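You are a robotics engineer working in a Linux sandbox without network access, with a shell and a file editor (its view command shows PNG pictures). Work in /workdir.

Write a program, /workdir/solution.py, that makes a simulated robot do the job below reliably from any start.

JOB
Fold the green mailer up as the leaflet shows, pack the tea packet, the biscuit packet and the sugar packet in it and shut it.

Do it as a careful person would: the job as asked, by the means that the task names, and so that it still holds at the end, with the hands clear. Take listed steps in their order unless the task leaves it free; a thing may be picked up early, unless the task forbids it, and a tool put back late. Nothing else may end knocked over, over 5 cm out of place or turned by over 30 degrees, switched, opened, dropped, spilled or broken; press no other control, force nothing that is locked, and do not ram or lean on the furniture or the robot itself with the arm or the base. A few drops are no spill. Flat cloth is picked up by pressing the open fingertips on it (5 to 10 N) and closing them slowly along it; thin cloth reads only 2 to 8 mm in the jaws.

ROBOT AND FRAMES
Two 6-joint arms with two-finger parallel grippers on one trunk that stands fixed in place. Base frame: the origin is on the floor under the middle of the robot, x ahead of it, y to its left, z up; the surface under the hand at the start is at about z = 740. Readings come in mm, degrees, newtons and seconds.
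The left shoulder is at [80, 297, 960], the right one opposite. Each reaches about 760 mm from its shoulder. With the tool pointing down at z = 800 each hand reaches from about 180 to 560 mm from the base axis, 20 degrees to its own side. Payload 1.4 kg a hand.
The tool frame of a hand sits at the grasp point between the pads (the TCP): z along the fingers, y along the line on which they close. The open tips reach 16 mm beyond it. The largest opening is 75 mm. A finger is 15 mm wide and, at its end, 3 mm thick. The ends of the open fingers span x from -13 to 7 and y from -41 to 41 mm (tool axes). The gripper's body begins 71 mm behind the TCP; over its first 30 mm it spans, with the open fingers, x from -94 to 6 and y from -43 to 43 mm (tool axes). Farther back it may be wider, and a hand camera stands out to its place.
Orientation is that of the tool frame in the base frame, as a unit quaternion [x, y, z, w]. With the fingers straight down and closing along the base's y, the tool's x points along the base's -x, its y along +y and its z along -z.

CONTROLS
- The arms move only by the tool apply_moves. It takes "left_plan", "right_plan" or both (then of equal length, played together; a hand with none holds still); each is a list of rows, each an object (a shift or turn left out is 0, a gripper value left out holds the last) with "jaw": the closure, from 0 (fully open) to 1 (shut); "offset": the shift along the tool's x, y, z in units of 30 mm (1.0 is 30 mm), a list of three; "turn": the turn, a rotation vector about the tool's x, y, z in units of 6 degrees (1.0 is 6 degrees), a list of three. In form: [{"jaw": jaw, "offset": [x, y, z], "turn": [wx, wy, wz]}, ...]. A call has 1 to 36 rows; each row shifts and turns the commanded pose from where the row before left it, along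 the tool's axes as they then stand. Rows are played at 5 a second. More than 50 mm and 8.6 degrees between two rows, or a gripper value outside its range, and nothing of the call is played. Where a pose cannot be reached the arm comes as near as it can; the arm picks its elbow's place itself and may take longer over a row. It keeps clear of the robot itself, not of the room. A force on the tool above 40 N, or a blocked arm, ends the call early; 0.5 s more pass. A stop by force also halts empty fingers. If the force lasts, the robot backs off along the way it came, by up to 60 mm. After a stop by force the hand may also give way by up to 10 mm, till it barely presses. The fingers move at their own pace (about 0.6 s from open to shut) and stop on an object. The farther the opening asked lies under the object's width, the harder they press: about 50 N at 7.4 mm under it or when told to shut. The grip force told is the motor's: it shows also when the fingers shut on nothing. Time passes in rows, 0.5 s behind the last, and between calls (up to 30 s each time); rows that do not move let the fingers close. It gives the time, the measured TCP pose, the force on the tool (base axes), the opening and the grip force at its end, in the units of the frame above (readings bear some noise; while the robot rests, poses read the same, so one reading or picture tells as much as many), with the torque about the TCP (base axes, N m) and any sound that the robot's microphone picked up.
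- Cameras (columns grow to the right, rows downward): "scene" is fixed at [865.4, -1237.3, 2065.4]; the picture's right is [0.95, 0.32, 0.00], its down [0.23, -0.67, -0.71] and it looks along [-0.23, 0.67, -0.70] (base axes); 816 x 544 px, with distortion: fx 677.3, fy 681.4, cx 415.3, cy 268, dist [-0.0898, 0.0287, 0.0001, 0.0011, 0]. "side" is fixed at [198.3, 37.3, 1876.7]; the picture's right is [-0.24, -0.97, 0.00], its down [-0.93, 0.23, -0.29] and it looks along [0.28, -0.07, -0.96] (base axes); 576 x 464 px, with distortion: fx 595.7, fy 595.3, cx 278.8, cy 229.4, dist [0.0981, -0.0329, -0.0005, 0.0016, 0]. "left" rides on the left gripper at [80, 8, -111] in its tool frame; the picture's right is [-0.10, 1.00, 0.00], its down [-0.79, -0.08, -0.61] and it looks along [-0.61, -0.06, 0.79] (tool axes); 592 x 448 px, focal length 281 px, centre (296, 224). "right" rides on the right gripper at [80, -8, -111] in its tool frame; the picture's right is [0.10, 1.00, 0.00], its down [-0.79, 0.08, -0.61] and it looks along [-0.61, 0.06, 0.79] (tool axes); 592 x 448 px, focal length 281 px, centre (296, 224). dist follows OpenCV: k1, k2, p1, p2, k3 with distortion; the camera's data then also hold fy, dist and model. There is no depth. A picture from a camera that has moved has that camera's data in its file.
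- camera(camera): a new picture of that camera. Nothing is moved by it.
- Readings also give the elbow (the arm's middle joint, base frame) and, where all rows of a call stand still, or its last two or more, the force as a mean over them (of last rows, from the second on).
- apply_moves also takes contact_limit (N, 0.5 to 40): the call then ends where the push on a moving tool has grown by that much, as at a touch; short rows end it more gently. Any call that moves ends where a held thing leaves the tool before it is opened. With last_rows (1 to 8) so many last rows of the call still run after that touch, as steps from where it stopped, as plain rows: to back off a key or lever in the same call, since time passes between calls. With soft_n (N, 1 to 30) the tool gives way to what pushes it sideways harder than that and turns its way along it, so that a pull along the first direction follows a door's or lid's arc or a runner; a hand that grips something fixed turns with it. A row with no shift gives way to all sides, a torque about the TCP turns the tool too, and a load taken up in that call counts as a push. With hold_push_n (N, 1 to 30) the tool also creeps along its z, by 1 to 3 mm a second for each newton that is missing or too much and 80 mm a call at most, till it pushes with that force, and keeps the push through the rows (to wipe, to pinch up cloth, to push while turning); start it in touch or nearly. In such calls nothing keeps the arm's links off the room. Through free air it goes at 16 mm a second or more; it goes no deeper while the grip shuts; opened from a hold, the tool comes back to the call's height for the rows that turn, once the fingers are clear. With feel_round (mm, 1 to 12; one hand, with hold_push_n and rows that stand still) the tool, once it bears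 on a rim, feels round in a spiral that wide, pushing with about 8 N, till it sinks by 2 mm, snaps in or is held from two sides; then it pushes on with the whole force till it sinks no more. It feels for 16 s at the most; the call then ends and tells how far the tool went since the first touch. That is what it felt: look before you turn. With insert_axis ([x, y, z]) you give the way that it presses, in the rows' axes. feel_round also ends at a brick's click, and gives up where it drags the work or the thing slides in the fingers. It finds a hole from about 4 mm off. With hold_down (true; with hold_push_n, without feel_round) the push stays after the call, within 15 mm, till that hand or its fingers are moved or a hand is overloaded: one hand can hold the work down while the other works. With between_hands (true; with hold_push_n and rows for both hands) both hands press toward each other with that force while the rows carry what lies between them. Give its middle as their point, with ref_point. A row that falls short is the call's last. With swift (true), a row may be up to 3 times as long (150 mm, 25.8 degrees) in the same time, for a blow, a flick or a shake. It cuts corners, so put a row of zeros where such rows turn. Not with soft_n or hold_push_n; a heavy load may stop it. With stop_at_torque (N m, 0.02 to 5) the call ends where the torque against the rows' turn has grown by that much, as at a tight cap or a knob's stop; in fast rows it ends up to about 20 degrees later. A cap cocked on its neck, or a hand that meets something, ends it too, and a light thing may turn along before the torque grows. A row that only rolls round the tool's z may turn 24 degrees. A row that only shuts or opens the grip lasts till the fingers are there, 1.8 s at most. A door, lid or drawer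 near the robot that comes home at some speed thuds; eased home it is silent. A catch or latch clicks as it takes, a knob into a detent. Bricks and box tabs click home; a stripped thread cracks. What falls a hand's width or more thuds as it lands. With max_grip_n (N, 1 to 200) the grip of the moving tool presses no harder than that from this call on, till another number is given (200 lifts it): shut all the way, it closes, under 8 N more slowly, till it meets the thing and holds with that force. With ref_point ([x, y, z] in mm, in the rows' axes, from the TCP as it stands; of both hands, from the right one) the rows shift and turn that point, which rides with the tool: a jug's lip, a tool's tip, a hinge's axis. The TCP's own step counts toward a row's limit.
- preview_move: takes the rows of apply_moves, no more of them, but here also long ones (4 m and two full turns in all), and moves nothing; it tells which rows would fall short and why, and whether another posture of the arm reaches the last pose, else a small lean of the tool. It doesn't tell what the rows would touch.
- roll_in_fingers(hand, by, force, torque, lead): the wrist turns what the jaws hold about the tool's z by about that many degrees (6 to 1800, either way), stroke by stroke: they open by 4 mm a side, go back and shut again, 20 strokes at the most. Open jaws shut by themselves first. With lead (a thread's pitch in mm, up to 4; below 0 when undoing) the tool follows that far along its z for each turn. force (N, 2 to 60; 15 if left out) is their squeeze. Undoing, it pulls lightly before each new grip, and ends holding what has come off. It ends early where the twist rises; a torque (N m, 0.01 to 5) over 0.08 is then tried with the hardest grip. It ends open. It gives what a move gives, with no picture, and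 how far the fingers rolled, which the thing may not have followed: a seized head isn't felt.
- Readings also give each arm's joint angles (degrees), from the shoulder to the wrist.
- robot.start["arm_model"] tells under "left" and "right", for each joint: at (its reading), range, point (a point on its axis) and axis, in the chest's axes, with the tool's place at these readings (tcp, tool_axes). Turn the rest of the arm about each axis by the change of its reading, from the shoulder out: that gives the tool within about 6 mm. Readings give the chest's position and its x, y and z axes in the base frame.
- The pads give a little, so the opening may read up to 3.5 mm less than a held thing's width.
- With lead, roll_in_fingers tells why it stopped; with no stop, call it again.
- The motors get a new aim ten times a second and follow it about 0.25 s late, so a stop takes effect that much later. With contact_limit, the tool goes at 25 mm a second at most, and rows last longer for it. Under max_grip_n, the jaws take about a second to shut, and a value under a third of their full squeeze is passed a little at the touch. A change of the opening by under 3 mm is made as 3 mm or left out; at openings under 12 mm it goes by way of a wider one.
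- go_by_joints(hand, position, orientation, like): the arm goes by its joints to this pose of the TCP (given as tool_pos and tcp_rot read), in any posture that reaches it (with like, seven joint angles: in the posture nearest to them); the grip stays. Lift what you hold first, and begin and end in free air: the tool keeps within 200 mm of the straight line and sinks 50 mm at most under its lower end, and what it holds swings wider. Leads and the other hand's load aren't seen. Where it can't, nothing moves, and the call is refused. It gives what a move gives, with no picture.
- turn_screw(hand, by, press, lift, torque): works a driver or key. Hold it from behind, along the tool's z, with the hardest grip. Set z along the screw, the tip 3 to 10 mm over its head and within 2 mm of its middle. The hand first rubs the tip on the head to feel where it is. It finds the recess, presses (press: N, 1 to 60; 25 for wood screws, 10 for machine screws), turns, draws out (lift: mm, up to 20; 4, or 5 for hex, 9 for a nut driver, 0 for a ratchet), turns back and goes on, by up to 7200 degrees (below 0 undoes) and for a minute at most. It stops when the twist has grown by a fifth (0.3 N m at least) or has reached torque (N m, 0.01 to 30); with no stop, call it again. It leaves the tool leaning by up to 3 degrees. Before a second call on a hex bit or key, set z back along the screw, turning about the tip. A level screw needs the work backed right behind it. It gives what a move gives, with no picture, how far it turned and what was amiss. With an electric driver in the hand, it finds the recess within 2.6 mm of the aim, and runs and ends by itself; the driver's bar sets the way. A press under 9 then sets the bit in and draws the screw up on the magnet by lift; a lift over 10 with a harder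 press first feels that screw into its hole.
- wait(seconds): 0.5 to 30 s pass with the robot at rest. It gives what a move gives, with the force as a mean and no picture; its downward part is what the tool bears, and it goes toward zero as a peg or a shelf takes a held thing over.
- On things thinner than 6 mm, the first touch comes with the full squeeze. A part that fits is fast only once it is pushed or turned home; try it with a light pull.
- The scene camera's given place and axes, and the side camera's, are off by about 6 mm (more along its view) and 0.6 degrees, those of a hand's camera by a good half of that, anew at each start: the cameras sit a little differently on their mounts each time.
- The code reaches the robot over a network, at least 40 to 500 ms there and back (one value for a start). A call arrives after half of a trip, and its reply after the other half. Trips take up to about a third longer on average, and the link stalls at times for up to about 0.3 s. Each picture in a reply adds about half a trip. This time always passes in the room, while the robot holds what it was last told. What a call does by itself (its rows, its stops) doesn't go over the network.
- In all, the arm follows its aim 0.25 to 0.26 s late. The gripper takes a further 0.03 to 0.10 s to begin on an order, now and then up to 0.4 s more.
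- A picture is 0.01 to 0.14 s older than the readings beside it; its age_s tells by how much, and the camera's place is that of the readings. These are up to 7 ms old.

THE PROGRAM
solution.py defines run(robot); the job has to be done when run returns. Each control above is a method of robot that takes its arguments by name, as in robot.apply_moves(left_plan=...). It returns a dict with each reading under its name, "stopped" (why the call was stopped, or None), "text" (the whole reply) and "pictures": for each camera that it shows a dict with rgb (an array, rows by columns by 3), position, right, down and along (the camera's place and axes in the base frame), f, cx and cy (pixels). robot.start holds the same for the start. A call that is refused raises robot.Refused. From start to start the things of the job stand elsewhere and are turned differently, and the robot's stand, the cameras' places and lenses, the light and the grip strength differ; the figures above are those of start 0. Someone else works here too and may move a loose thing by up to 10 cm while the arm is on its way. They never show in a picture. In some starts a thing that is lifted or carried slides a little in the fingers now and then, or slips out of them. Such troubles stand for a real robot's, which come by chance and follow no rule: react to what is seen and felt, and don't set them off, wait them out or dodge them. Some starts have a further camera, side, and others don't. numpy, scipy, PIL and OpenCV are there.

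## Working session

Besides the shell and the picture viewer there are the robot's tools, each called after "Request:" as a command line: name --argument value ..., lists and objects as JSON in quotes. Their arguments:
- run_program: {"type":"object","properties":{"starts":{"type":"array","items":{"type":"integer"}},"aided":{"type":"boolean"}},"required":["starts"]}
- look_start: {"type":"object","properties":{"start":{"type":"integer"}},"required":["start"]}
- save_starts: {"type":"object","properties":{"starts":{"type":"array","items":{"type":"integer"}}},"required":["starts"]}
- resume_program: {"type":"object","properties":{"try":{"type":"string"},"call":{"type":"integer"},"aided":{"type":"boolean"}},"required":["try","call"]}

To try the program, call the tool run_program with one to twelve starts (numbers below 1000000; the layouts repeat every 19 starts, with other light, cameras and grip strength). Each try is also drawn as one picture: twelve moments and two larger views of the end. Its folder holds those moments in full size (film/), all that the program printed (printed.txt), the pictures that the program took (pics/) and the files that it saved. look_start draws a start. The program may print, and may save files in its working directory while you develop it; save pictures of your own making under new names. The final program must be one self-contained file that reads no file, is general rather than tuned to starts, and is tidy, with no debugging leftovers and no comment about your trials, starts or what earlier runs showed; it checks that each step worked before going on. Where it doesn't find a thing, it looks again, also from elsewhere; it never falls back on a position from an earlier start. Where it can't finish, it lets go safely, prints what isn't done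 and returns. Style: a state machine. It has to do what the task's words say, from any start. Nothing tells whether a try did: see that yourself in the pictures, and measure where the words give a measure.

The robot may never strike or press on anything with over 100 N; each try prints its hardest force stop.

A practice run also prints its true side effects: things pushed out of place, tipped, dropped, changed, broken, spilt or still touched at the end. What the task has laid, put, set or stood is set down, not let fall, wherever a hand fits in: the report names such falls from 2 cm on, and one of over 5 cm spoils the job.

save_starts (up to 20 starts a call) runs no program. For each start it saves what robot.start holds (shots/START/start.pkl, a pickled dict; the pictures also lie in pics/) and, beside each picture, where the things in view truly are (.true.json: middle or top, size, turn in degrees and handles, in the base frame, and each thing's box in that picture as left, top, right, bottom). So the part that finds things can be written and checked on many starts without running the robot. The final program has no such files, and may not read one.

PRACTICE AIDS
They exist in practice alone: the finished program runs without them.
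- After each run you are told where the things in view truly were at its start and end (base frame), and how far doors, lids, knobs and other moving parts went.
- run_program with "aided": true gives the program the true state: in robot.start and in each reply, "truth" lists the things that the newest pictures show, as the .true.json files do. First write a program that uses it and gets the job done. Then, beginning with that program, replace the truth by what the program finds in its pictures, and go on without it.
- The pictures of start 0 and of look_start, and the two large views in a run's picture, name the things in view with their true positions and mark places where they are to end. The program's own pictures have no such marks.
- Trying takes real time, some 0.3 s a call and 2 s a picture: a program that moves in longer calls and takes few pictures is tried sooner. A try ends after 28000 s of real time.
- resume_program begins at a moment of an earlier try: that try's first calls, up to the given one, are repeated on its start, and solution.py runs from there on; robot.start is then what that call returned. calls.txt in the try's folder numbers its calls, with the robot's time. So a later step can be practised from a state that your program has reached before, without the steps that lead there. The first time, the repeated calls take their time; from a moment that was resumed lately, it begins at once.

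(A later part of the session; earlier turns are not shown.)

```bash
cd /workdir; cat src/b_vision.py
```

```text
# ---------------------------------------------------------------- pictures

LENS_AXES = np.array([[0.0975, 0.9952, 0], [-0.7870, 0.0771, -0.6122], [-0.6093, 0.0597, 0.7907]]).T
FINGER_SECTIONS = ((16, -4.5, 2), (-11, -28, 9), (-32, -48, 20), (-58, -92, 27))  # z, lowest x, thickness


def mount(hand):
    """The hand camera's nominal place and axes in the tool frame."""
    mirror = np.diag([1.0, -SIDE[hand], 1])
    return np.array([80.3, 8 * SIDE[hand], -111.4]), mirror @ LENS_AXES @ np.diag([-SIDE[hand], 1.0, 1])


def corners(xs, ys, zs):
    return np.array([(x, y, z) for x in xs for y in ys for z in zs], float)


def fill(image, points, value):
    hull = cv2.convexHull(np.round(np.clip(points, -5000, 5000) * 16).astype(np.int32))
    cv2.fillConvexPoly(image, hull, value, shift=4)


class View:
    """A picture with its colour maps and the camera's place."""

    def __init__(self, picture, hand=None, opening=0):
        self.picture, self.hand = picture, hand
        self.eye = np.array(picture['position'], float)
        self.axes = Rotation.from_matrix(np.array([picture[k] for k in ('right', 'down', 'along')]).T).as_matrix()
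        self.rgb = cv2.GaussianBlur(np.asarray(picture['rgb'], np.float32), (0, 0), 0.7)
        self.excess, self.total = self.rgb[..., 1] - self.rgb[..., 0], self.rgb.sum(2) + 20
        self.free = np.zeros(self.total.shape, np.uint8)
        self.free[2:-2, 2:-2] = 1
        if hand:
            place, axes = mount(hand)
            gripper = Frame(self.eye - self.axes @ axes.T @ place, self.axes @ axes.T)
            self.q = inverse(hand, gripper.origin, gripper.axes)[0]
            self.mask_gripper(gripper, opening)
        green = (self.excess > 0.06 * self.total) & (self.rgb[..., 1] > self.rgb[..., 2])
        self.votes = (np.where(green, 1, np.where(self.total > 170, -1, -0.3)) * self.free)[::2, ::2].astype(np.float32)

    def mask_gripper(self, gripper, opening):
        hidden = np.zeros_like(self.free)
        fill(hidden, self.project(gripper.to_room(corners((-94, 6), (-52, 52), (-58, -85)))), 1)
        for side in (1, -1):
            finger = [corners((x, 6.5), (side * opening / 2, side * (opening / 2 + thick)), (z,))
                      for z, x, thick in FINGER_SECTIONS]
            fill(hidden, self.project(gripper.to_room(np.vstack(finger))), 1)
        self.free[cv2.dilate(hidden, cv2.getStructuringElement(cv2.MORPH_ELLIPSE, (29, 29))) > 0] = 0

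    def correct(self, errors):
        """Places a hand camera, given its arm's six joint offsets and the shift and turn of its mount."""
        self.chain = forward(self.hand, self.q + errors[:6] + sag(self.hand, self.q))
        place, axes = mount(self.hand)
        self.eye = self.chain.p + self.chain.R @ (place + errors[6:9])
        self.axes = self.chain.R @ turned(errors[9:]) @ axes

    def project(self, points):
        local = (points - self.eye) @ self.axes
        xy = local[..., :2] / np.maximum(local[..., 2:], 1)
        if self.picture.get('dist') is not None:
            square = np.minimum((xy ** 2).sum(-1, keepdims=True), 1)
            xy = xy * (1 + self.picture['dist'][0] * square + self.picture['dist'][1] * square ** 2)
        f = self.picture['f']
        return xy * [f, self.picture.get('fy', f)] + [self.picture['cx'], self.picture['cy']]

    def at_height(self, pixel, z):
        """Where a pixel's ray meets a level plane."""
        ray = self.axes @ [*(pixel - [self.picture['cx'], self.picture['cy']]), self.picture['f']]
        return self.eye + ray * (z - self.eye[2]) / min(ray[2], -1e-3)

    @staticmethod
    def sample(image, pixels):
        pixels = pixels.astype(np.float32).reshape(len(pixels), -1, 2)
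        return cv2.remap(image, pixels[..., 0], pixels[..., 1], cv2.INTER_LINEAR) if len(pixels) else pixels[..., 0]


# ---------------------------------------------------------------- the mailer's edges in a picture

EDGE_STEP = 5.0


def edge_tables():
    """Points along all panels' outlines with their outward normals, and each panel's sides as half planes."""
    points, normals, owners = [], [], []
    planes = np.zeros((len(PANELS), 12, 3))
    planes[..., 2] = -1e3
    for index, panel in enumerate(PANELS.values()):
        for k, (a, b) in enumerate(zip(panel.outline, np.roll(panel.outline, -1, 0))):
            normal, count = np.array([b[1] - a[1], a[0] - b[0]]) / norm(b - a), max(1, round(norm(b - a) / EDGE_STEP))
            planes[index, k] = *normal, -normal @ a
            points += [[*(a + (b - a) * (i + 0.5) / count), 0] for i in range(count)]
            normals += [[*normal, 0]] * count
            owners += [index] * count
    beyond = np.array(points) + 0.3 * np.array(normals) + UP
    within = (planes @ beyond.T < 0).all(1)
    return np.array(points), np.array(normals), np.array(owners), np.where(within.any(0), within.argmax(0), -1), planes


def hangs_on(name, crease):
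    return name is not None and (name == crease or hangs_on(PANELS[name].parent, crease))


EDGE_POINT, EDGE_NORMAL, EDGE_OWNER, EDGE_NEIGHBOUR, PANEL_SIDES = edge_tables()
MOVED_BY = np.array([[hangs_on(name, crease) for crease in CREASES] for name in PANELS])
Edges = namedtuple('Edges', 'point pixel across owner clear size')


class Shape:
    """The mailer at a place with given crease angles."""

    def __init__(self, box, angles):
        self.frames = fold(angles, box)
        self.origins = np.array([frame.origin for frame in self.frames.values()])
        self.axes = np.array([frame.axes for frame in self.frames.values()])

    def crossings(self, eye, points, margin):
        """For each panel and point, where the ray to the point (at 1) crosses that panel."""
        start = ((eye - self.origins)[:, None] @ self.axes)
        ray = (points - eye) @ self.axes
        along = (CARD / 2 - start[..., 2]) / (ray[..., 2] + 1e-9)
        hit = start + along[..., None] * ray
        hit[..., 2] = 1
        return np.where((PANEL_SIDES @ hit.transpose(0, 2, 1) < margin).all(1) & (along > 0), along, np.inf)

    def edges(self, view):
        """The visible borders of the faces; clear ones have the room or a brown cut edge beside them."""
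        axes, origins = self.axes[EDGE_OWNER], self.origins[EDGE_OWNER]
        upper = ((view.eye - origins) * axes[..., 2]).sum(1) > CARD / 2
        point = origins + (axes @ (EDGE_POINT + np.outer(upper * CARD, UP))[..., None])[..., 0]
        outward = (axes @ EDGE_NORMAL[..., None])[..., 0]
        pixel = view.project(point)
        tangent = view.project(point + np.cross(axes[..., 2], outward)) - pixel
        across = tangent[:, ::-1] * [1, -1] / (norm(tangent)[:, None] + 1e-9)
        spread = ((view.project(point + outward) - pixel) * across).sum(1)
        across *= np.sign(spread)[:, None]
        cut_width = ((view.project(point - axes[..., 2] * np.where(upper, CARD, -CARD)[:, None]) - pixel) * across).sum(1)
        creased = EDGE_NEIGHBOUR >= 0
        level = creased & ((self.axes[EDGE_NEIGHBOUR, :, 2] * axes[..., 2]).sum(1) > cs(35))
        keep = np.flatnonzero(~level & (np.abs(spread) > 0.08) & (view.sample(view.free, pixel)[:, 0] > 0))
        pixel_out = (outward / np.maximum(np.abs(spread), 0.3)[:, None])[keep]
        ahead = self.crossings(view.eye, point[keep] - 2 * pixel_out, 1.5)
        beside = self.crossings(view.eye, point[keep] + 4.5 * pixel_out, 0.5)
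        ahead[EDGE_OWNER[keep], np.arange(len(keep))] = np.inf
        alone = np.isinf(beside).all(0)
        seen = (ahead.min(0) > 1) & (alone | creased[keep] | (beside.min(0) > 1.02) | (cut_width[keep] > 1))
        clear = (alone | (~creased & (cut_width > 1))[keep])[seen]
        keep = keep[seen]
        return Edges(point[keep], pixel[keep], across[keep], EDGE_OWNER[keep], clear, norm(tangent[keep]) * EDGE_STEP)

    def overlap(self, view):
        """Green pixels less other pixels within the silhouette."""
        mask = np.zeros(view.votes.shape, np.uint8)
        for name, frame in self.frames.items():
            outline = PANELS[name].outline
            fill(mask, view.project(frame.to_room(np.c_[outline, np.full(len(outline), CARD / 2)])) / 2, 1)
        return 4 * cv2.mean(view.votes, mask)[0] * cv2.countNonZero(mask)

    def support(self, view, reach):
        """Pixels of border that the picture confirms, less those that it denies."""
        edges = self.edges(view)
        strength = match(view, edges, reach)[1]
        return (edges.size * np.where(edges.clear, strength - 0.45, 0.6 * (strength - 0.35))).sum()


def match(view, edges, reach):
    """For each edge point, the offset (pixels) to the best border within reach and its strength from 0 to 1."""
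    steps = np.arange(-int(reach) - 4, int(reach) + 5.0)
    pixels = edges.pixel[:, None] + steps[:, None] * edges.across[:, None]
    excess, total = view.sample(view.excess, pixels), view.sample(view.total, pixels)

    def at(profile, shift):
        return profile[:, 3 + shift:len(steps) - 3 + shift]

    chroma = excess / np.maximum(total, 1)
    inner = np.maximum(at(chroma, -2), at(chroma, -3))
    outer = np.minimum.reduce([at(chroma, k) for k in (1, 2, 3)])
    fall = (at(excess, -1) - at(excess, 1)) / np.maximum(at(excess, -3), 10) * (outer < 0.6 * inner)
    shade = np.abs(np.log(np.maximum(at(total, 1), 1) / np.maximum(at(total, -1), 1))) * (outer > 0.05)
    response = np.maximum(fall / 0.45, shade / 0.16 * ~edges.clear[:, None]) * (inner > 0.065)
    before, here, after = response[:, :-2], response[:, 1:-1], response[:, 2:]
    offsets = steps[4:-4] + 0.5 * (before - after) / np.minimum(before - 2 * here + after, -1e-6)
    strength = np.minimum(here, 1) * (here >= before) * (here >= after) * (view.sample(view.free, pixels)[:, 4:-4] > 0)
    strength *= np.exp(-0.5 * (np.clip(offsets, -99, 99) / reach) ** 2)
    best = np.arange(len(strength)), strength.argmax(1)
    return np.clip(offsets[best], -reach - 1, reach + 1), strength[best]


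# ---------------------------------------------------------------- estimating the mailer's state and the arms' errors

ARM_SPREAD = np.array([1.0, 1, 1, 1.5, 1.5, 1.5, 4, 4, 4, 0.5, 0.5, 0.5])  # joint offsets, mount shift, mount turn
POSTURE_SPREAD = np.array([0.06, 0.08, 0.08, 0.2, 0.2, 0.2])             # joint errors that differ for each picture
EDGE_NOISE = 1.6


def twists(pivots, axes):
    """Per degree about each axis, the velocity of the point at the origin and the angular velocity."""
    spin = np.radians(axes)
    return np.hstack([np.cross(pivots, spin), spin])


def shifts(axes):
    return np.hstack([axes, np.zeros_like(axes)])


class Tracker:
    """What is known of the mailer's place and creases, and of the errors in the arms and their cameras."""

    def __init__(self):
        self.errors = np.zeros((2, 12))
        self.knowledge = np.diag(np.tile(ARM_SPREAD, 2) ** -2.0)
        self.box = None
        self.angles = dict.fromkeys(CREASES, 0.0)
        self.doubt = dict.fromkeys(CREASES, 0.0)
        self.confirmed = 0.0

    def place(self, view):
        if view.hand:
            view.correct(self.errors[HANDS.index(view.hand)])
        return view

    def search(self, views, starts, step):
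        """Slides and turns the mailer from each starting place till its silhouette covers the most green."""
        def climb(box, step):
            def score(frame):
                shape = Shape(frame, self.angles)
                return sum(shape.overlap(view) for view in views)

            best = score(box)
            while step > 2:
                middle = box.to_room([0, 40, 0])
                trials = [Frame(middle + shift + rz(turn) @ (box.origin - middle), rz(turn) @ box.axes)
                          for shift, turn in (((s * step * x, s * step * y, 0), s * step * t / 3)
                                              for x, y, t in np.eye(3) for s in (1, -1))]
                scores = [score(trial) for trial in trials]
                if max(scores) > best:
                    best, box = max(scores), trials[int(np.argmax(scores))]
                else:
                    step /= 2
            return best, box

        self.box = max((climb(box, step) for box in starts), key=lambda result: result[0])[1]

    def refine(self, views, reaches, spreads, tipping=0.15):
        """Fits the model's edges to the pictures. Gives the arms' errors and what is then known of them."""
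        creases = slice(30, 30 + len(CREASES))
        spread = np.concatenate([np.ones(24), [30, 30, 0.4, tipping, tipping, 10],
                                 [spreads.get(name, 0.3) for name in CREASES], np.tile(POSTURE_SPREAD, len(views))])
        prior = np.diag(spread ** -2.0)
        prior[:24, :24] = self.knowledge
        x = np.zeros(len(spread))
        level, angles = on_table(*self.box.origin[:2], self.box.yaw), np.array(list(self.angles.values()))
        for reach in reaches:
            shape = Shape(Frame(level.origin + x[24:27], turned(x[27:30]) @ level.axes),
                          dict(zip(CREASES, angles + x[creases])))
            normal, gradient, found, expected = prior.copy(), -prior @ x, 0, 1e-9
            for k, view in enumerate(views):
                own = slice(creases.stop + 6 * k, creases.stop + 6 * k + 6)
                arm = slice(12 * HANDS.index(view.hand), 12 * HANDS.index(view.hand) + 12)
                view.correct(self.errors.ravel()[arm] + x[arm] + np.r_[x[own], np.zeros(6)])
                edges = shape.edges(view)
                offset, strength = match(view, edges, reach)
                rows = np.zeros((len(offset), len(x)))
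                rows[:, arm], rows[:, 24:creases.stop] = self.sensitivity(view, shape, edges)
                rows[:, own] = rows[:, arm][:, :6]
                weight = (strength > 0.35) * strength * np.where(edges.clear, 1, 0.35) / EDGE_NOISE ** 2
                weight /= 1 + (offset / (0.4 * reach)) ** 2
                normal += rows.T @ (rows * weight[:, None])
                gradient += rows.T @ (weight * offset)
                found += (edges.clear & (strength > 0.5)).sum()
                expected += edges.clear.sum()
            covariance = np.linalg.inv(normal)
            x += covariance @ gradient
        self.box = Frame(level.origin + x[24:27], turned(x[27:30]) @ level.axes)
        self.angles = dict(zip(CREASES, angles + x[creases]))
        self.doubt = dict(zip(CREASES, np.sqrt(np.diag(covariance))[creases]))
        self.confirmed = found / max(expected, 40)
        return self.errors + x[:24].reshape(2, 12), np.linalg.inv(covariance[:24, :24])

    @staticmethod
    def sensitivity(view, shape, edges):
        """How far each edge point moves across its edge per unit of each arm error and each mailer variable."""
        slope = np.stack([((view.project(edges.point + 0.1 * axis) - edges.pixel) * edges.across).sum(1) / 0.1
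                          for axis in np.eye(3)], 1)
        wrench = np.hstack([slope, np.cross(edges.point, slope)])
        chain, frames = view.chain, [shape.frames[name] for name in CREASES]
        arm = np.vstack([twists(chain.pivots, chain.axes), shifts(chain.R.T), twists(view.eye, chain.R.T)])
        body = np.vstack([shifts(np.eye(3)), twists(shape.origins[0], np.eye(3))])
        hinges = twists([frame.to_room([*PANELS[name].pivot, CARD / 2]) for name, frame in zip(CREASES, frames)],
                        [frame.axes @ [*PANELS[name].axis, 0] for name, frame in zip(CREASES, frames)])
        return -wrench @ arm.T, np.hstack([wrench @ body.T, wrench @ hinges.T * MOVED_BY[edges.owner]])

    def find_blank(self, views):
        """Looks for the flat blank anywhere on the table. Tells whether its outline was found."""
        points = np.array([view.at_height(2.0 * pixel[::-1], TABLE) for view in views
                           for pixel in np.argwhere(view.votes > 0)[::23]]).reshape(-1, 3)
        points = points[(np.abs(points[:, :2] - [420, 0]) < [330, 450]).all(1)]
        if len(points) < 30:
            return False
        middle = np.median(points, 0)
        self.search(views, [Frame(middle - rz(yaw) @ [0, 70, 0], rz(yaw)) for yaw in range(0, 360, 45)], 40)
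        return True

    def follow(self, views, choices):
        """Finds the mailer near where it was. Each of the choices lists angles that some creases may now have."""
        def score(angles):
            shape = Shape(self.box, {**self.angles, **angles})
            return sum(shape.support(view, 3) + 0.15 * shape.overlap(view) for view in views)

        spreads = {name: 5 if abs(angle) > 8 else 2 for name, angle in self.angles.items()}
        loose = {**spreads, **{name: 15 for options in choices for name in options[0]}}
        self.search(views, [self.box], 12)
        self.refine(views, (14, 10, 7, 5, 4), loose)
        for reaches in ((8, 6, 4, 3), (4, 3, 2, 2)):
            for options in choices:
                self.angles.update(max([{}] + options, key=score))
            self.refine(views, reaches, spreads)

    def calibrate(self, views):
        """Learns the arms' errors from pictures of the flat blank."""
        self.errors, self.knowledge = self.refine(views, (30, 22, 16, 12, 8, 6, 4, 3, 2, 2), {})


# ---------------------------------------------------------------- finding packets

WRAPPERS = {'tea': (47, 10, 0.55), 'biscuit': (4, 13, 0.45), 'sugar': (219, 25, 0.2)}  # hue, its range, saturation
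Packet = namedtuple('Packet', 'centre yaw misfit')


def packet_corners(name, centre, yaw):
    half = np.array(PACKETS[name]) / 2
    return corners(*zip(-half, half)) @ rz(yaw).T + centre


def coloured(view, name):
    hue, saturation, value = cv2.split(cv2.cvtColor(view.rgb / 255, cv2.COLOR_RGB2HSV))
    middle, span, least = WRAPPERS[name]
    return ((np.abs(wrap(hue - middle)) < span) & (saturation > least) & (value > 0.1)) * view.free


def outside(hull_points, pixels):
    """Signed distance of pixels from the convex hull of some points."""
    hull = hull_points[cv2.convexHull(hull_points.astype(np.float32), returnPoints=False)[:, 0]]
    side = np.roll(hull, -1, 0) - hull
    normal = side[:, ::-1] * [1, -1] / (norm(side)[:, None] + 1e-9)
    return (pixels @ normal.T - (hull * normal).sum(1)).max(1)


def find_packet(view, name, floor=TABLE):
    """The packet that lies flat at this height, from the outline of its coloured wrapper, or None."""
    mask = coloured(view, name)
    count, labels = cv2.connectedComponents(cv2.dilate(mask, np.ones((5, 5), np.uint8)))
    sizes = np.bincount(labels[mask > 0], minlength=count)
    z = floor + PACKETS[name][2] / 2
    found = []
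    for label in np.argsort(-sizes)[:4]:
        if sizes[label] < 30:
            break
        blob = np.zeros_like(mask)
        fill(blob, np.argwhere((labels == label) & (mask > 0))[:, ::-1], 1)
        border = cv2.findContours(blob, cv2.RETR_EXTERNAL, cv2.CHAIN_APPROX_NONE)[0][0][:, 0].astype(float)
        start = view.at_height(border.mean(0), z)
        if not (100 < start[0] < 850 and abs(start[1]) < 700):
            continue
        border = border[view.sample(cv2.erode(view.free, np.ones((7, 7), np.uint8)), border)[:, 0] > 0]
        if len(border) < 20:
            continue

        def misfit(x):
            return outside(view.project(packet_corners(name, [*x[:2], z], x[2])), border) + 0.5

        best = min((least_squares(misfit, [*start[:2], yaw], loss='soft_l1', max_nfev=25) for yaw in (0, 45, 90, 135)),
                   key=lambda result: result.cost)
        outline = view.project(packet_corners(name, [*best.x[:2], z], best.x[2]))
        area = cv2.contourArea(cv2.convexHull(outline.astype(np.float32)))
        error = np.abs(best.fun).mean() * norm(start - view.eye) / view.picture['f']
        if blob.sum() > 0.7 * area and error < 2.5:
            found.append(Packet(np.array([*best.x[:2], z]), best.x[2], error))
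    return min(found, key=lambda packet: packet.misfit, default=None)
```

```bash
cd /workdir; cat src/c_motion.py src/d_packets.py
```

```text
# ---------------------------------------------------------------- moving the arms

class Halt(Exception):
    """A motion ended early, or a check within a step failed."""


class GiveUp(Exception):
    """The job cannot be finished."""


class Arm:
    """Turns true fingertip aims into commands, allowing for joint offsets, sag, softness and friction."""

    def __init__(self, hand, readings):
        self.hand = hand
        self.offset, self.lead = np.zeros(6), np.zeros(6)
        self.read(readings)
        self.sent = Aim(*self.reported, self.w, NONE)
        self.goal = self.here()

    def read(self, readings):
        self.q = np.delete(np.array(readings[f'{self.hand}_joint angles'], float), 2)
        self.w = readings[f'{self.hand}_grip_width']
        self.reported = (np.array(readings[f'{self.hand}_tool_pos'], float),
                         Rotation.from_quat(readings[f'{self.hand}_tcp_rot']).as_matrix())

    def here(self, force=NONE):
        chain = forward(self.hand, self.q)
        bend = FLEX * (hand_weight(chain) - moments(chain, fingertip(chain), force))
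        return Aim(*forward(self.hand, self.q + self.offset + bend)[:2], self.w, force)

    def plan(self, aim):
        """The joint readings at which the fingertips are at the aim, and the torques that its force takes."""
        q = inverse(self.hand, aim.p, aim.R)[0]
        chain = forward(self.hand, q)
        torque = moments(chain, fingertip(chain), aim.force)
        return q - self.offset + FLEX * (torque - hand_weight(chain)), torque

    def friction(self, q, torque, lead):
        weight = arm_weight(forward(self.hand, q))
        return lead * (STICK + RUB * np.abs(weight - torque)) + [0, 0.2 - 0.03 * weight[1], -0.1, 0, 0, 0]

    def commands(self, start, path):
        result = []
        last, load = self.plan(start)
        if not start.force.any():
            last = self.q
        for k, aim in enumerate(path):
            q, torque = self.plan(aim)
            change = q - last + 0.1 * GIVE * (torque - load)
            moves = np.abs(change) > 0.08
            self.lead = np.where(moves, np.sign(change), self.lead)
            rows = [q + GIVE * torque + DRAG * (q - last)]
            if k == 0:
                rows.insert(0, np.where(moves, last, q) + GIVE * load)
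            if k == len(path) - 1:
                rows.append(q + GIVE * torque)
            extra = self.friction(q, torque, self.lead)
            result += [Aim(*forward(self.hand, np.clip(row + extra, LOWEST + 0.5, HIGHEST - 0.5))[:2], aim.w, aim.force)
                       for row in rows]
            last, load = np.where(moves, q, last), np.where(moves, torque, load)
        return result

    def nudge(self):
        """A command that takes up what is left between the fingertips and their goal."""
        missing = self.plan(self.goal)[0] - self.q
        command = inverse(self.hand, self.sent.p, self.sent.R)[0]
        moves = np.abs(missing) > 0.12
        turns = moves & (np.sign(missing) != self.lead)
        full = np.abs(self.friction(self.q, 0, np.sign(missing)))
        reverse = self.q + missing + np.sign(missing) * np.clip(np.abs(command - self.q), 0.6 * full, full)
        self.lead = np.where(moves, np.sign(missing), self.lead)
        chain = forward(self.hand, np.where(turns, reverse, command + moves * missing))
        return self.sent._replace(p=chain.p, R=chain.R)


def between(a, b, step, turn):
    """Aims from a (left out) to b, at most step mm, turn degrees and 6 N apart."""
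    count = int(np.ceil(max(norm(fingertip(b) - fingertip(a)) / step, norm(turn_between(a.R, b.R)) / turn,
                            norm(b.force - a.force) / 6, 1)))
    return [blend(a, b, (k + 1) / count) for k in range(count)]


def row(a, b):
    return {'offset': (a.R.T @ (b.p - a.p) / 30).tolist(), 'turn': (turn_between(a.R, b.R) / 6).tolist(),
            'jaw': float(np.clip(1 - b.w / 75, 0, 1))}


class Body:
    """Both arms."""

    def __init__(self, robot):
        self.robot = robot
        self.arm = {hand: Arm(hand, robot.start) for hand in HANDS}
        self.clicks = 0

    def take(self, reply):
        self.clicks += reply['text'].count('click')
        for arm in self.arm.values():
            arm.read(reply)
        return reply

    def goal(self, hand):
        return self.arm[hand].goal

    def wait(self, seconds):
        self.take(self.robot.wait(seconds=seconds))

    def go(self, hand, way, **settings):
        self.move({hand: way}, **settings)

    def move(self, ways, step=25, turn=6, hold=0, again=1, **options):
        """Takes each hand through its aims. After a stop by force it goes on once more, then raises Halt."""
        paths, commands = {}, {}
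        for hand, way in ways.items():
            arm = self.arm[hand]
            aims = [arm.goal] + ([way] if isinstance(way, Aim) else way)
            paths[hand] = [aim for a, b in zip(aims, aims[1:]) for aim in between(a, b, step, turn)]
            commands[hand] = arm.commands(arm.goal, paths[hand])
            arm.goal = aims[-1]
        why = self.play(commands, hold, options)
        if not why:
            return
        held = {hand: self.goal(hand) for hand in HANDS if hand not in ways}
        self.regain(HANDS)
        if not again or not ('passed its limit' in why or 'left the tool' in why):
            raise Halt(why)
        if held:
            self.move(held, again=0)
        rest = {hand: path[np.argmin([norm(aim.p - self.goal(hand).p) for aim in path]):] for hand, path in paths.items()}
        self.move(rest, step, turn, hold, again - 1, **options)

    def play(self, commands, hold=0, options=None):
        """Sends commanded poses as rows. Gives the reason if they were cut short."""
        poses = {hand: [self.arm[hand].sent] for hand in commands}
        for k in range(max(map(len, commands.values())) + hold):
            pairs = {hand: (poses[hand][-1], aims[min(k, len(aims) - 1)]) for hand, aims in commands.items()}
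            count = int(np.ceil(max(max(norm(b.p - a.p) / 48, norm(turn_between(a.R, b.R)) / 8.4, 1)
                                    for a, b in pairs.values())))
            for hand, (a, b) in pairs.items():
                poses[hand] += [blend(a, b, (i + 1) / count) for i in range(count)]
        for first in range(0, max(map(len, poses.values())) - 1, 36):
            part = {hand: aims[first:first + 37] for hand, aims in poses.items()}
            plans = {f'{hand}_plan': list(map(row, aims, aims[1:])) for hand, aims in part.items()}
            reply = self.take(self.robot.apply_moves(**plans, **(options or {})))
            for hand, aims in part.items():
                self.arm[hand].sent = aims[-1]
            if reply['stopped'] or 'hand out of reach' in reply['text']:
                return reply['stopped'] or 'a pose was out of reach'
        return None

    def regain(self, hands):
        """After a stop the commanded pose is unknown: sets it anew to where each hand stands."""
        for hand in hands:
            arm = self.arm[hand]
            p, axes = arm.reported
            try:
                self.take(self.robot.go_by_joints(hand=hand, position=(p + 4 * UP).tolist(),
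                                                  orientation=Rotation.from_matrix(axes).as_quat().tolist()))
                p = p + 4 * UP
            except self.robot.Refused:
                pass
            arm.sent = Aim(p, axes, arm.sent.w, NONE)
            arm.goal, arm.lead = arm.here()._replace(w=arm.sent.w), np.zeros(6)

    def miss(self, hand):
        """From the fingertips' goal to where they are."""
        arm = self.arm[hand]
        return fingertip(arm.here(arm.goal.force)) - fingertip(arm.goal)

    def settle(self, hand, within=2.0):
        for _ in range(3):
            if not within < norm(self.miss(hand)) < 20:
                break
            if self.play({hand: [self.arm[hand].nudge()]}):
                self.regain(HANDS)
                raise Halt('a hand met something')

    def grip(self, hand, opening, force=200):
        """Sets the opening, waits for the fingers, and gives the opening that they reached."""
        self.go(hand, self.goal(hand)._replace(w=opening), max_grip_n=force)
        for _ in range(4):
            before = self.arm[hand].w
            self.wait(0.5)
            if abs(self.arm[hand].w - before) < 0.5:
                break
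        return self.arm[hand].w

    def rise(self, hands, height=130):
        """Takes the force off and lifts the fingertips straight up to this height over the table."""
        goals = {hand: self.goal(hand) for hand in hands}
        self.move({hand: [raised(goal, 0), raised(goal, max(0, TABLE + height - fingertip(goal)[2]))]
                   for hand, goal in goals.items()}, step=40)

    def fly(self, ways):
        self.move(ways, step=40, turn=8)

    def sweep(self, hand, ways, step=12, share=0.8):
        """Pushes along ways while the other hand, which holds the mailer, pushes against that."""
        other = OTHER[hand]
        hold = self.goal(other)
        for way in ways:
            count = max(1, int(sum(np.ceil(norm(b.p - a.p) / step) for a, b in zip([self.goal(hand)] + way, way))))
            forces = np.linspace(self.goal(other).force, hold.force * UP - share * way[-1].force * [1, 1, 0], count + 1)
            self.move({hand: way, other: [hold._replace(force=force) for force in forces[1:]]}, step=step)


# ---------------------------------------------------------------- looking

LOOK = (190, 320, 200), (30, -40, -60)
REST = (330, 290, 190), (15, 0, -60)
SURVEY = (((250, 340, 250), (10, -90, 0)), ((330, 430, 230), (25, -90, 0)), ((170, 340, 230), (25, -50, -50)))
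CALIBRATION = (((210, 280, 200), (60, -20, -140)), ((160, 400, 90), (50, -90, -40)), ((70, 450, 120), (15, -40, -50)),
               ((140, 440, 120), (15, 10, 10)), ((170, 290, 120), (40, -40, 40)), ((240, 490, 150), (55, -30, 40)),
               ((60, 400, 90), (60, 10, 0)))


def either(name, low, high):
    """The angles that a crease may have, as choices for the tracker."""
    return [{name: angle} for angle in range(low, high + 1, 4)]


class Job(Body):
    """The arms together with what is known of the things on the table."""

    def __init__(self, robot):
        super().__init__(robot)
        self.tracker = Tracker()
        self.packets = {}
        self.packed = []
        self.choices = None
        self.tries = {}

    @property
    def box(self):
        return on_table(*self.tracker.box.origin[:2], self.tracker.box.yaw)

    def angle(self, name):
        return self.tracker.angles[name]

    def attempt(self, what, limit):
        self.tries[what] = self.tries.get(what, 0) + 1
        if self.tries[what] > limit:
            raise GiveUp(f'could not {what}')

    def expect(self, angles=None, *choices):
        """Notes what the coming step should do to the creases, and what else it may do; a look follows the step."""
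        self.tracker.angles.update(angles or {})
        self.choices = choices

    def view(self, camera):
        picture = self.robot.camera(camera=camera)['pictures'][camera]
        return self.tracker.place(View(picture, camera, self.arm[camera].w) if camera in HANDS else View(picture))

    def views_from(self, pose, hands=HANDS):
        self.move({hand: ROOM.aim(hand, *pose) for hand in hands}, step=40, turn=8, hold=2)
        return [self.view(hand) for hand in hands]

    def calibrate(self, views):
        self.tracker.calibrate(views)
        for arm, errors in zip(self.arm.values(), self.tracker.errors):
            arm.offset = errors[:6]
            arm.goal = arm.here()._replace(w=arm.goal.w)

    def look(self):
        """Finds the mailer and its creases anew with both hand cameras."""
        self.rise(HANDS)
        for pose in (LOOK, SURVEY[2], SURVEY[0]):
            views = self.views_from(pose)
            self.tracker.follow(views, self.choices)
            if self.tracker.confirmed > 0.5:
                self.choices = None
                return views
        raise GiveUp('the mailer is not in a shape that can be recognised')


# ---------------------------------------------------------------- handling packets

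BULK = np.vstack([corners((-94, 6), (-52, 52), (-58,)), corners((60, 105), (-29, 29), (-95, -145))])  # body, camera
GRASP_TILT = 27


def leaning(tilt, back):
    """Tool axes that close along X, with the hand leaning back toward the robot and out to its own side."""
    return rx(back) @ tool(tilt, 0, -90)


def ease(hand, aims):
    """The least room that these aims leave: degrees to a joint's limit, or mm to the table or the robot's trunk."""
    bulk = np.vstack([aim.p + BULK @ aim.R.T for aim in aims])
    return min(min(inverse(hand, aim.p, aim.R)[1] for aim in aims), bulk[:, 2].min() - TABLE - 15,
               np.maximum(bulk[:, 0] - 165, bulk[:, 2] - 890).min())


def drawn_back(aim, distance):
    return aim._replace(p=aim.p - distance * aim.R[:, 2], force=NONE)


def grasp_at(name, centre, yaw, tilt, lean=0):
    """The aim that straddles a packet across its width."""
    axes, opening = rz(yaw) @ rx(lean) @ ry(tilt) @ np.diag([1.0, -1, -1]), min(75, PACKETS[name][1] + 22)
    tip = np.array([*centre[:2], centre[2] - PACKETS[name][2] / 2 + 2 + clearance(axes, opening)])
    return Aim(tip - axes @ TIP, axes, opening, NONE)


def best_grasp(name, packet, tilts, leans=(0,)):
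    """The room left by the easiest grasp, with its hand and aim."""
    options = []
    for hand in HANDS:
        for yaw, tilt, lean in corners((packet.yaw, packet.yaw + 180), tilts, leans):
            aim = grasp_at(name, packet.centre, yaw, tilt, lean)
            room = ease(hand, [aim, raised(aim, 60), drawn_back(aim, 100)])
            options.append((min(room, 15) - 0.1 * abs(tilt) - 0.6 * abs(lean) + 0.02 * SIDE[hand] * packet.centre[1],
                            room, hand, aim))
    return max(options, key=lambda option: option[0])[1:]


def note_packets(job, views, names):
    """Notes where these packets lie on the table, each from the nearest camera that shows it."""
    for name in names:
        job.packets.pop(name, None)
        found = [(norm(packet.centre - view.eye) * (1 + packet.misfit), packet) for view in views
                 for packet in [find_packet(view, name)] if packet]
        if found:
            job.packets[name] = min(found, key=lambda pair: pair[0])[1]


def seek_packets(job, names):
    """Looks over the table for these packets, from one place after another."""
    job.rise(HANDS)
    for pose in SURVEY + CALIBRATION[:1]:
        note_packets(job, job.views_from(pose), names)
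        names = [name for name in names if name not in job.packets]
        if not names:
            return
    note_packets(job, [job.view(camera) for camera in job.robot.start['pictures'] if camera not in HANDS], names)
    if any(name not in job.packets for name in names):
        raise GiveUp(f'cannot find the {names[0]} packet')


def make_room(job, hand):
    job.rise([OTHER[hand]])
    job.fly({OTHER[hand]: ROOM.aim(OTHER[hand], *REST)})


def pick(job, name, tilts, leans=(0,)):
    """Takes a packet after a look from just above it. Gives the hand, or None if it has to be sought again."""
    for _ in range(3):
        packet = job.packets[name]
        room, hand, aim = best_grasp(name, packet, tilts, leans)
        if room < 2:
            return None
        make_room(job, hand)
        job.rise([hand])
        job.move({hand: [raised(drawn_back(aim, 100), 40), drawn_back(aim, 100)]}, step=40, turn=8, hold=2)
        note_packets(job, [job.view(hand)], [name])
        if name not in job.packets:
            return None
        if norm(job.packets[name].centre - packet.centre) < 25:
            break
    aim = best_grasp(name, job.packets[name], tilts, leans)[2]
    job.go(hand, [drawn_back(raised(aim, 25), 10), raised(aim, 25)])
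    job.settle(hand)
    job.go(hand, aim, step=10, hold=1)
    if abs(job.grip(hand, 0, 20) - PACKETS[name][1]) < 6:
        return hand
    job.grip(hand, 75)
    job.packets.pop(name)
    return None


def holds(job, hand, name):
    return job.arm[hand].w > PACKETS[name][1] - 10


def hook(job, name, spot):
    """Draws a packet that is too far away for a grasp toward a spot, with the shut fingertips behind it."""
    packet = job.packets.pop(name)
    hand = L if packet.centre[1] > 0 else R
    pull = np.array([*(spot - packet.centre[:2]), 0])
    way = pull / norm(pull)
    behind = packet.centre - way * (28 - ((packet_corners(name, NONE, packet.yaw)) @ way).min())
    out = behind - shoulder(hand)
    options = []
    for tilt, roll in corners((15, 30, 42), (0, -45, 45, -90, 90), (0,))[:, :2]:
        axes = tool(tilt, np.degrees(np.arctan2(-out[1], -out[0])), roll)
        start = Aim(np.array([*behind[:2], TABLE + 5 + clearance(axes)]) - axes @ TIP, axes, 0, NONE)
        aims = [raised(start, 60), start, start._replace(p=start.p + way * min(norm(pull) + 25, 130))]
        options.append((min(ease(hand, aims), 10) - 0.05 * tilt, aims))
    above, start, end = max(options, key=lambda option: option[0])[1]
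    job.rise([hand])
    job.fly({hand: [raised(above, 50), above]})
    job.go(hand, [start, end], step=12)
    job.go(hand, [end._replace(p=end.p - 15 * way), raised(end._replace(p=end.p - 15 * way), 60)])


def parked(name, packet):
    """Whether a packet lies out of the way of the folding, and can be taken for packing."""
    x, y = packet.centre[:2]
    clear = (y > 425 or y < -385) and x > 300
    return clear and best_grasp(name, packet, (GRASP_TILT,))[0] > 6


def parking_spot(job, name):
    """The nearest free spot beside the working area."""
    here = job.packets[name].centre
    others = [packet.centre[:2] for other, packet in job.packets.items() if other != name]
    blank = job.box.to_room(EDGE_POINT)[:, :2]
    spots = corners((370, 410, 450, 490), (450, 490, 530) if here[1] > 0 else (-410, -450), (0,))[:, :2]

    def merit(spot):
        gap = min([norm(blank - spot).min() + 30] + [norm((spot - other) * [0.85, 1]) for other in others])
        return min(gap, 100) - 0.03 * norm(spot - here[:2]) - 0.05 * abs(spot[1])

    return max(spots, key=merit)


def park(job, name):
    """Carries a packet low over the table to a free spot, lengthwise away from the robot."""
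    spot = parking_spot(job, name)
    tilts, leans = range(-40, 41, 10), (0, -8, 8)
    if best_grasp(name, job.packets[name], tilts, leans)[0] < 4:
        return hook(job, name, spot)
    hand = pick(job, name, tilts, leans)
    if not hand:
        return None
    packet, grasp = job.packets.pop(name), job.goal(hand)
    ends = [grasp._replace(p=np.array([*spot, packet.centre[2]]) + rz(turn) @ (grasp.p - packet.centre),
                           R=rz(turn) @ grasp.R)
            for turn in wrap(np.array([0, 180, 30, -30, 150, 210]) - packet.yaw)]
    end = max(ends, key=lambda aim: min(ease(hand, between(raised(grasp, 25), raised(aim, 25), 40, 15)), 8))
    job.move({hand: [raised(grasp, 26), raised(end, 26), raised(end, 10), end]}, step=30, turn=8, again=0)
    job.grip(hand, grasp.w or min(75, PACKETS[name][1] + 22))
    job.go(hand, [raised(job.goal(hand), 25), drawn_back(raised(job.goal(hand), 25), 90)], step=40, hold=2)
    return note_packets(job, [job.view(hand)], [name])


def pack(job, name):
    """Lays a packet on the middle of the floor, or on the packets that are there."""
    hand = pick(job, name, (GRASP_TILT,))
    if not hand:
        return
    job.packets.pop(name)
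    box, level = job.box, CARD + sum(PACKETS[other][2] for other in job.packed)
    attitude, opening = leaning(0, GRASP_TILT), PACKETS[name][1] + 10

    def at(x, y, z, opening=0):
        return box.aim(hand, (x, y, z + 2 + clearance(attitude)), attitude, opening)

    job.move({hand: [raised(job.goal(hand), 20), at(300, 0, 30), at(190, -10, 92), at(60, -5, 92), at(0, 3, 90)]},
             step=30, turn=8, again=0)
    job.settle(hand)
    job.view(hand)
    job.move({hand: [at(0, 3, level + 12), at(0, 3, level - 1)]}, step=9, hold=1, again=0)
    job.grip(hand, opening)
    job.go(hand, [at(0, 0, 100, opening), at(0, -25, 140, opening)], step=30, hold=2)
    job.view(hand)
    job.packed.append(name)
    job.go(hand, [at(60, -40, 140, opening), at(200, -70, 150, opening)], step=30)
```

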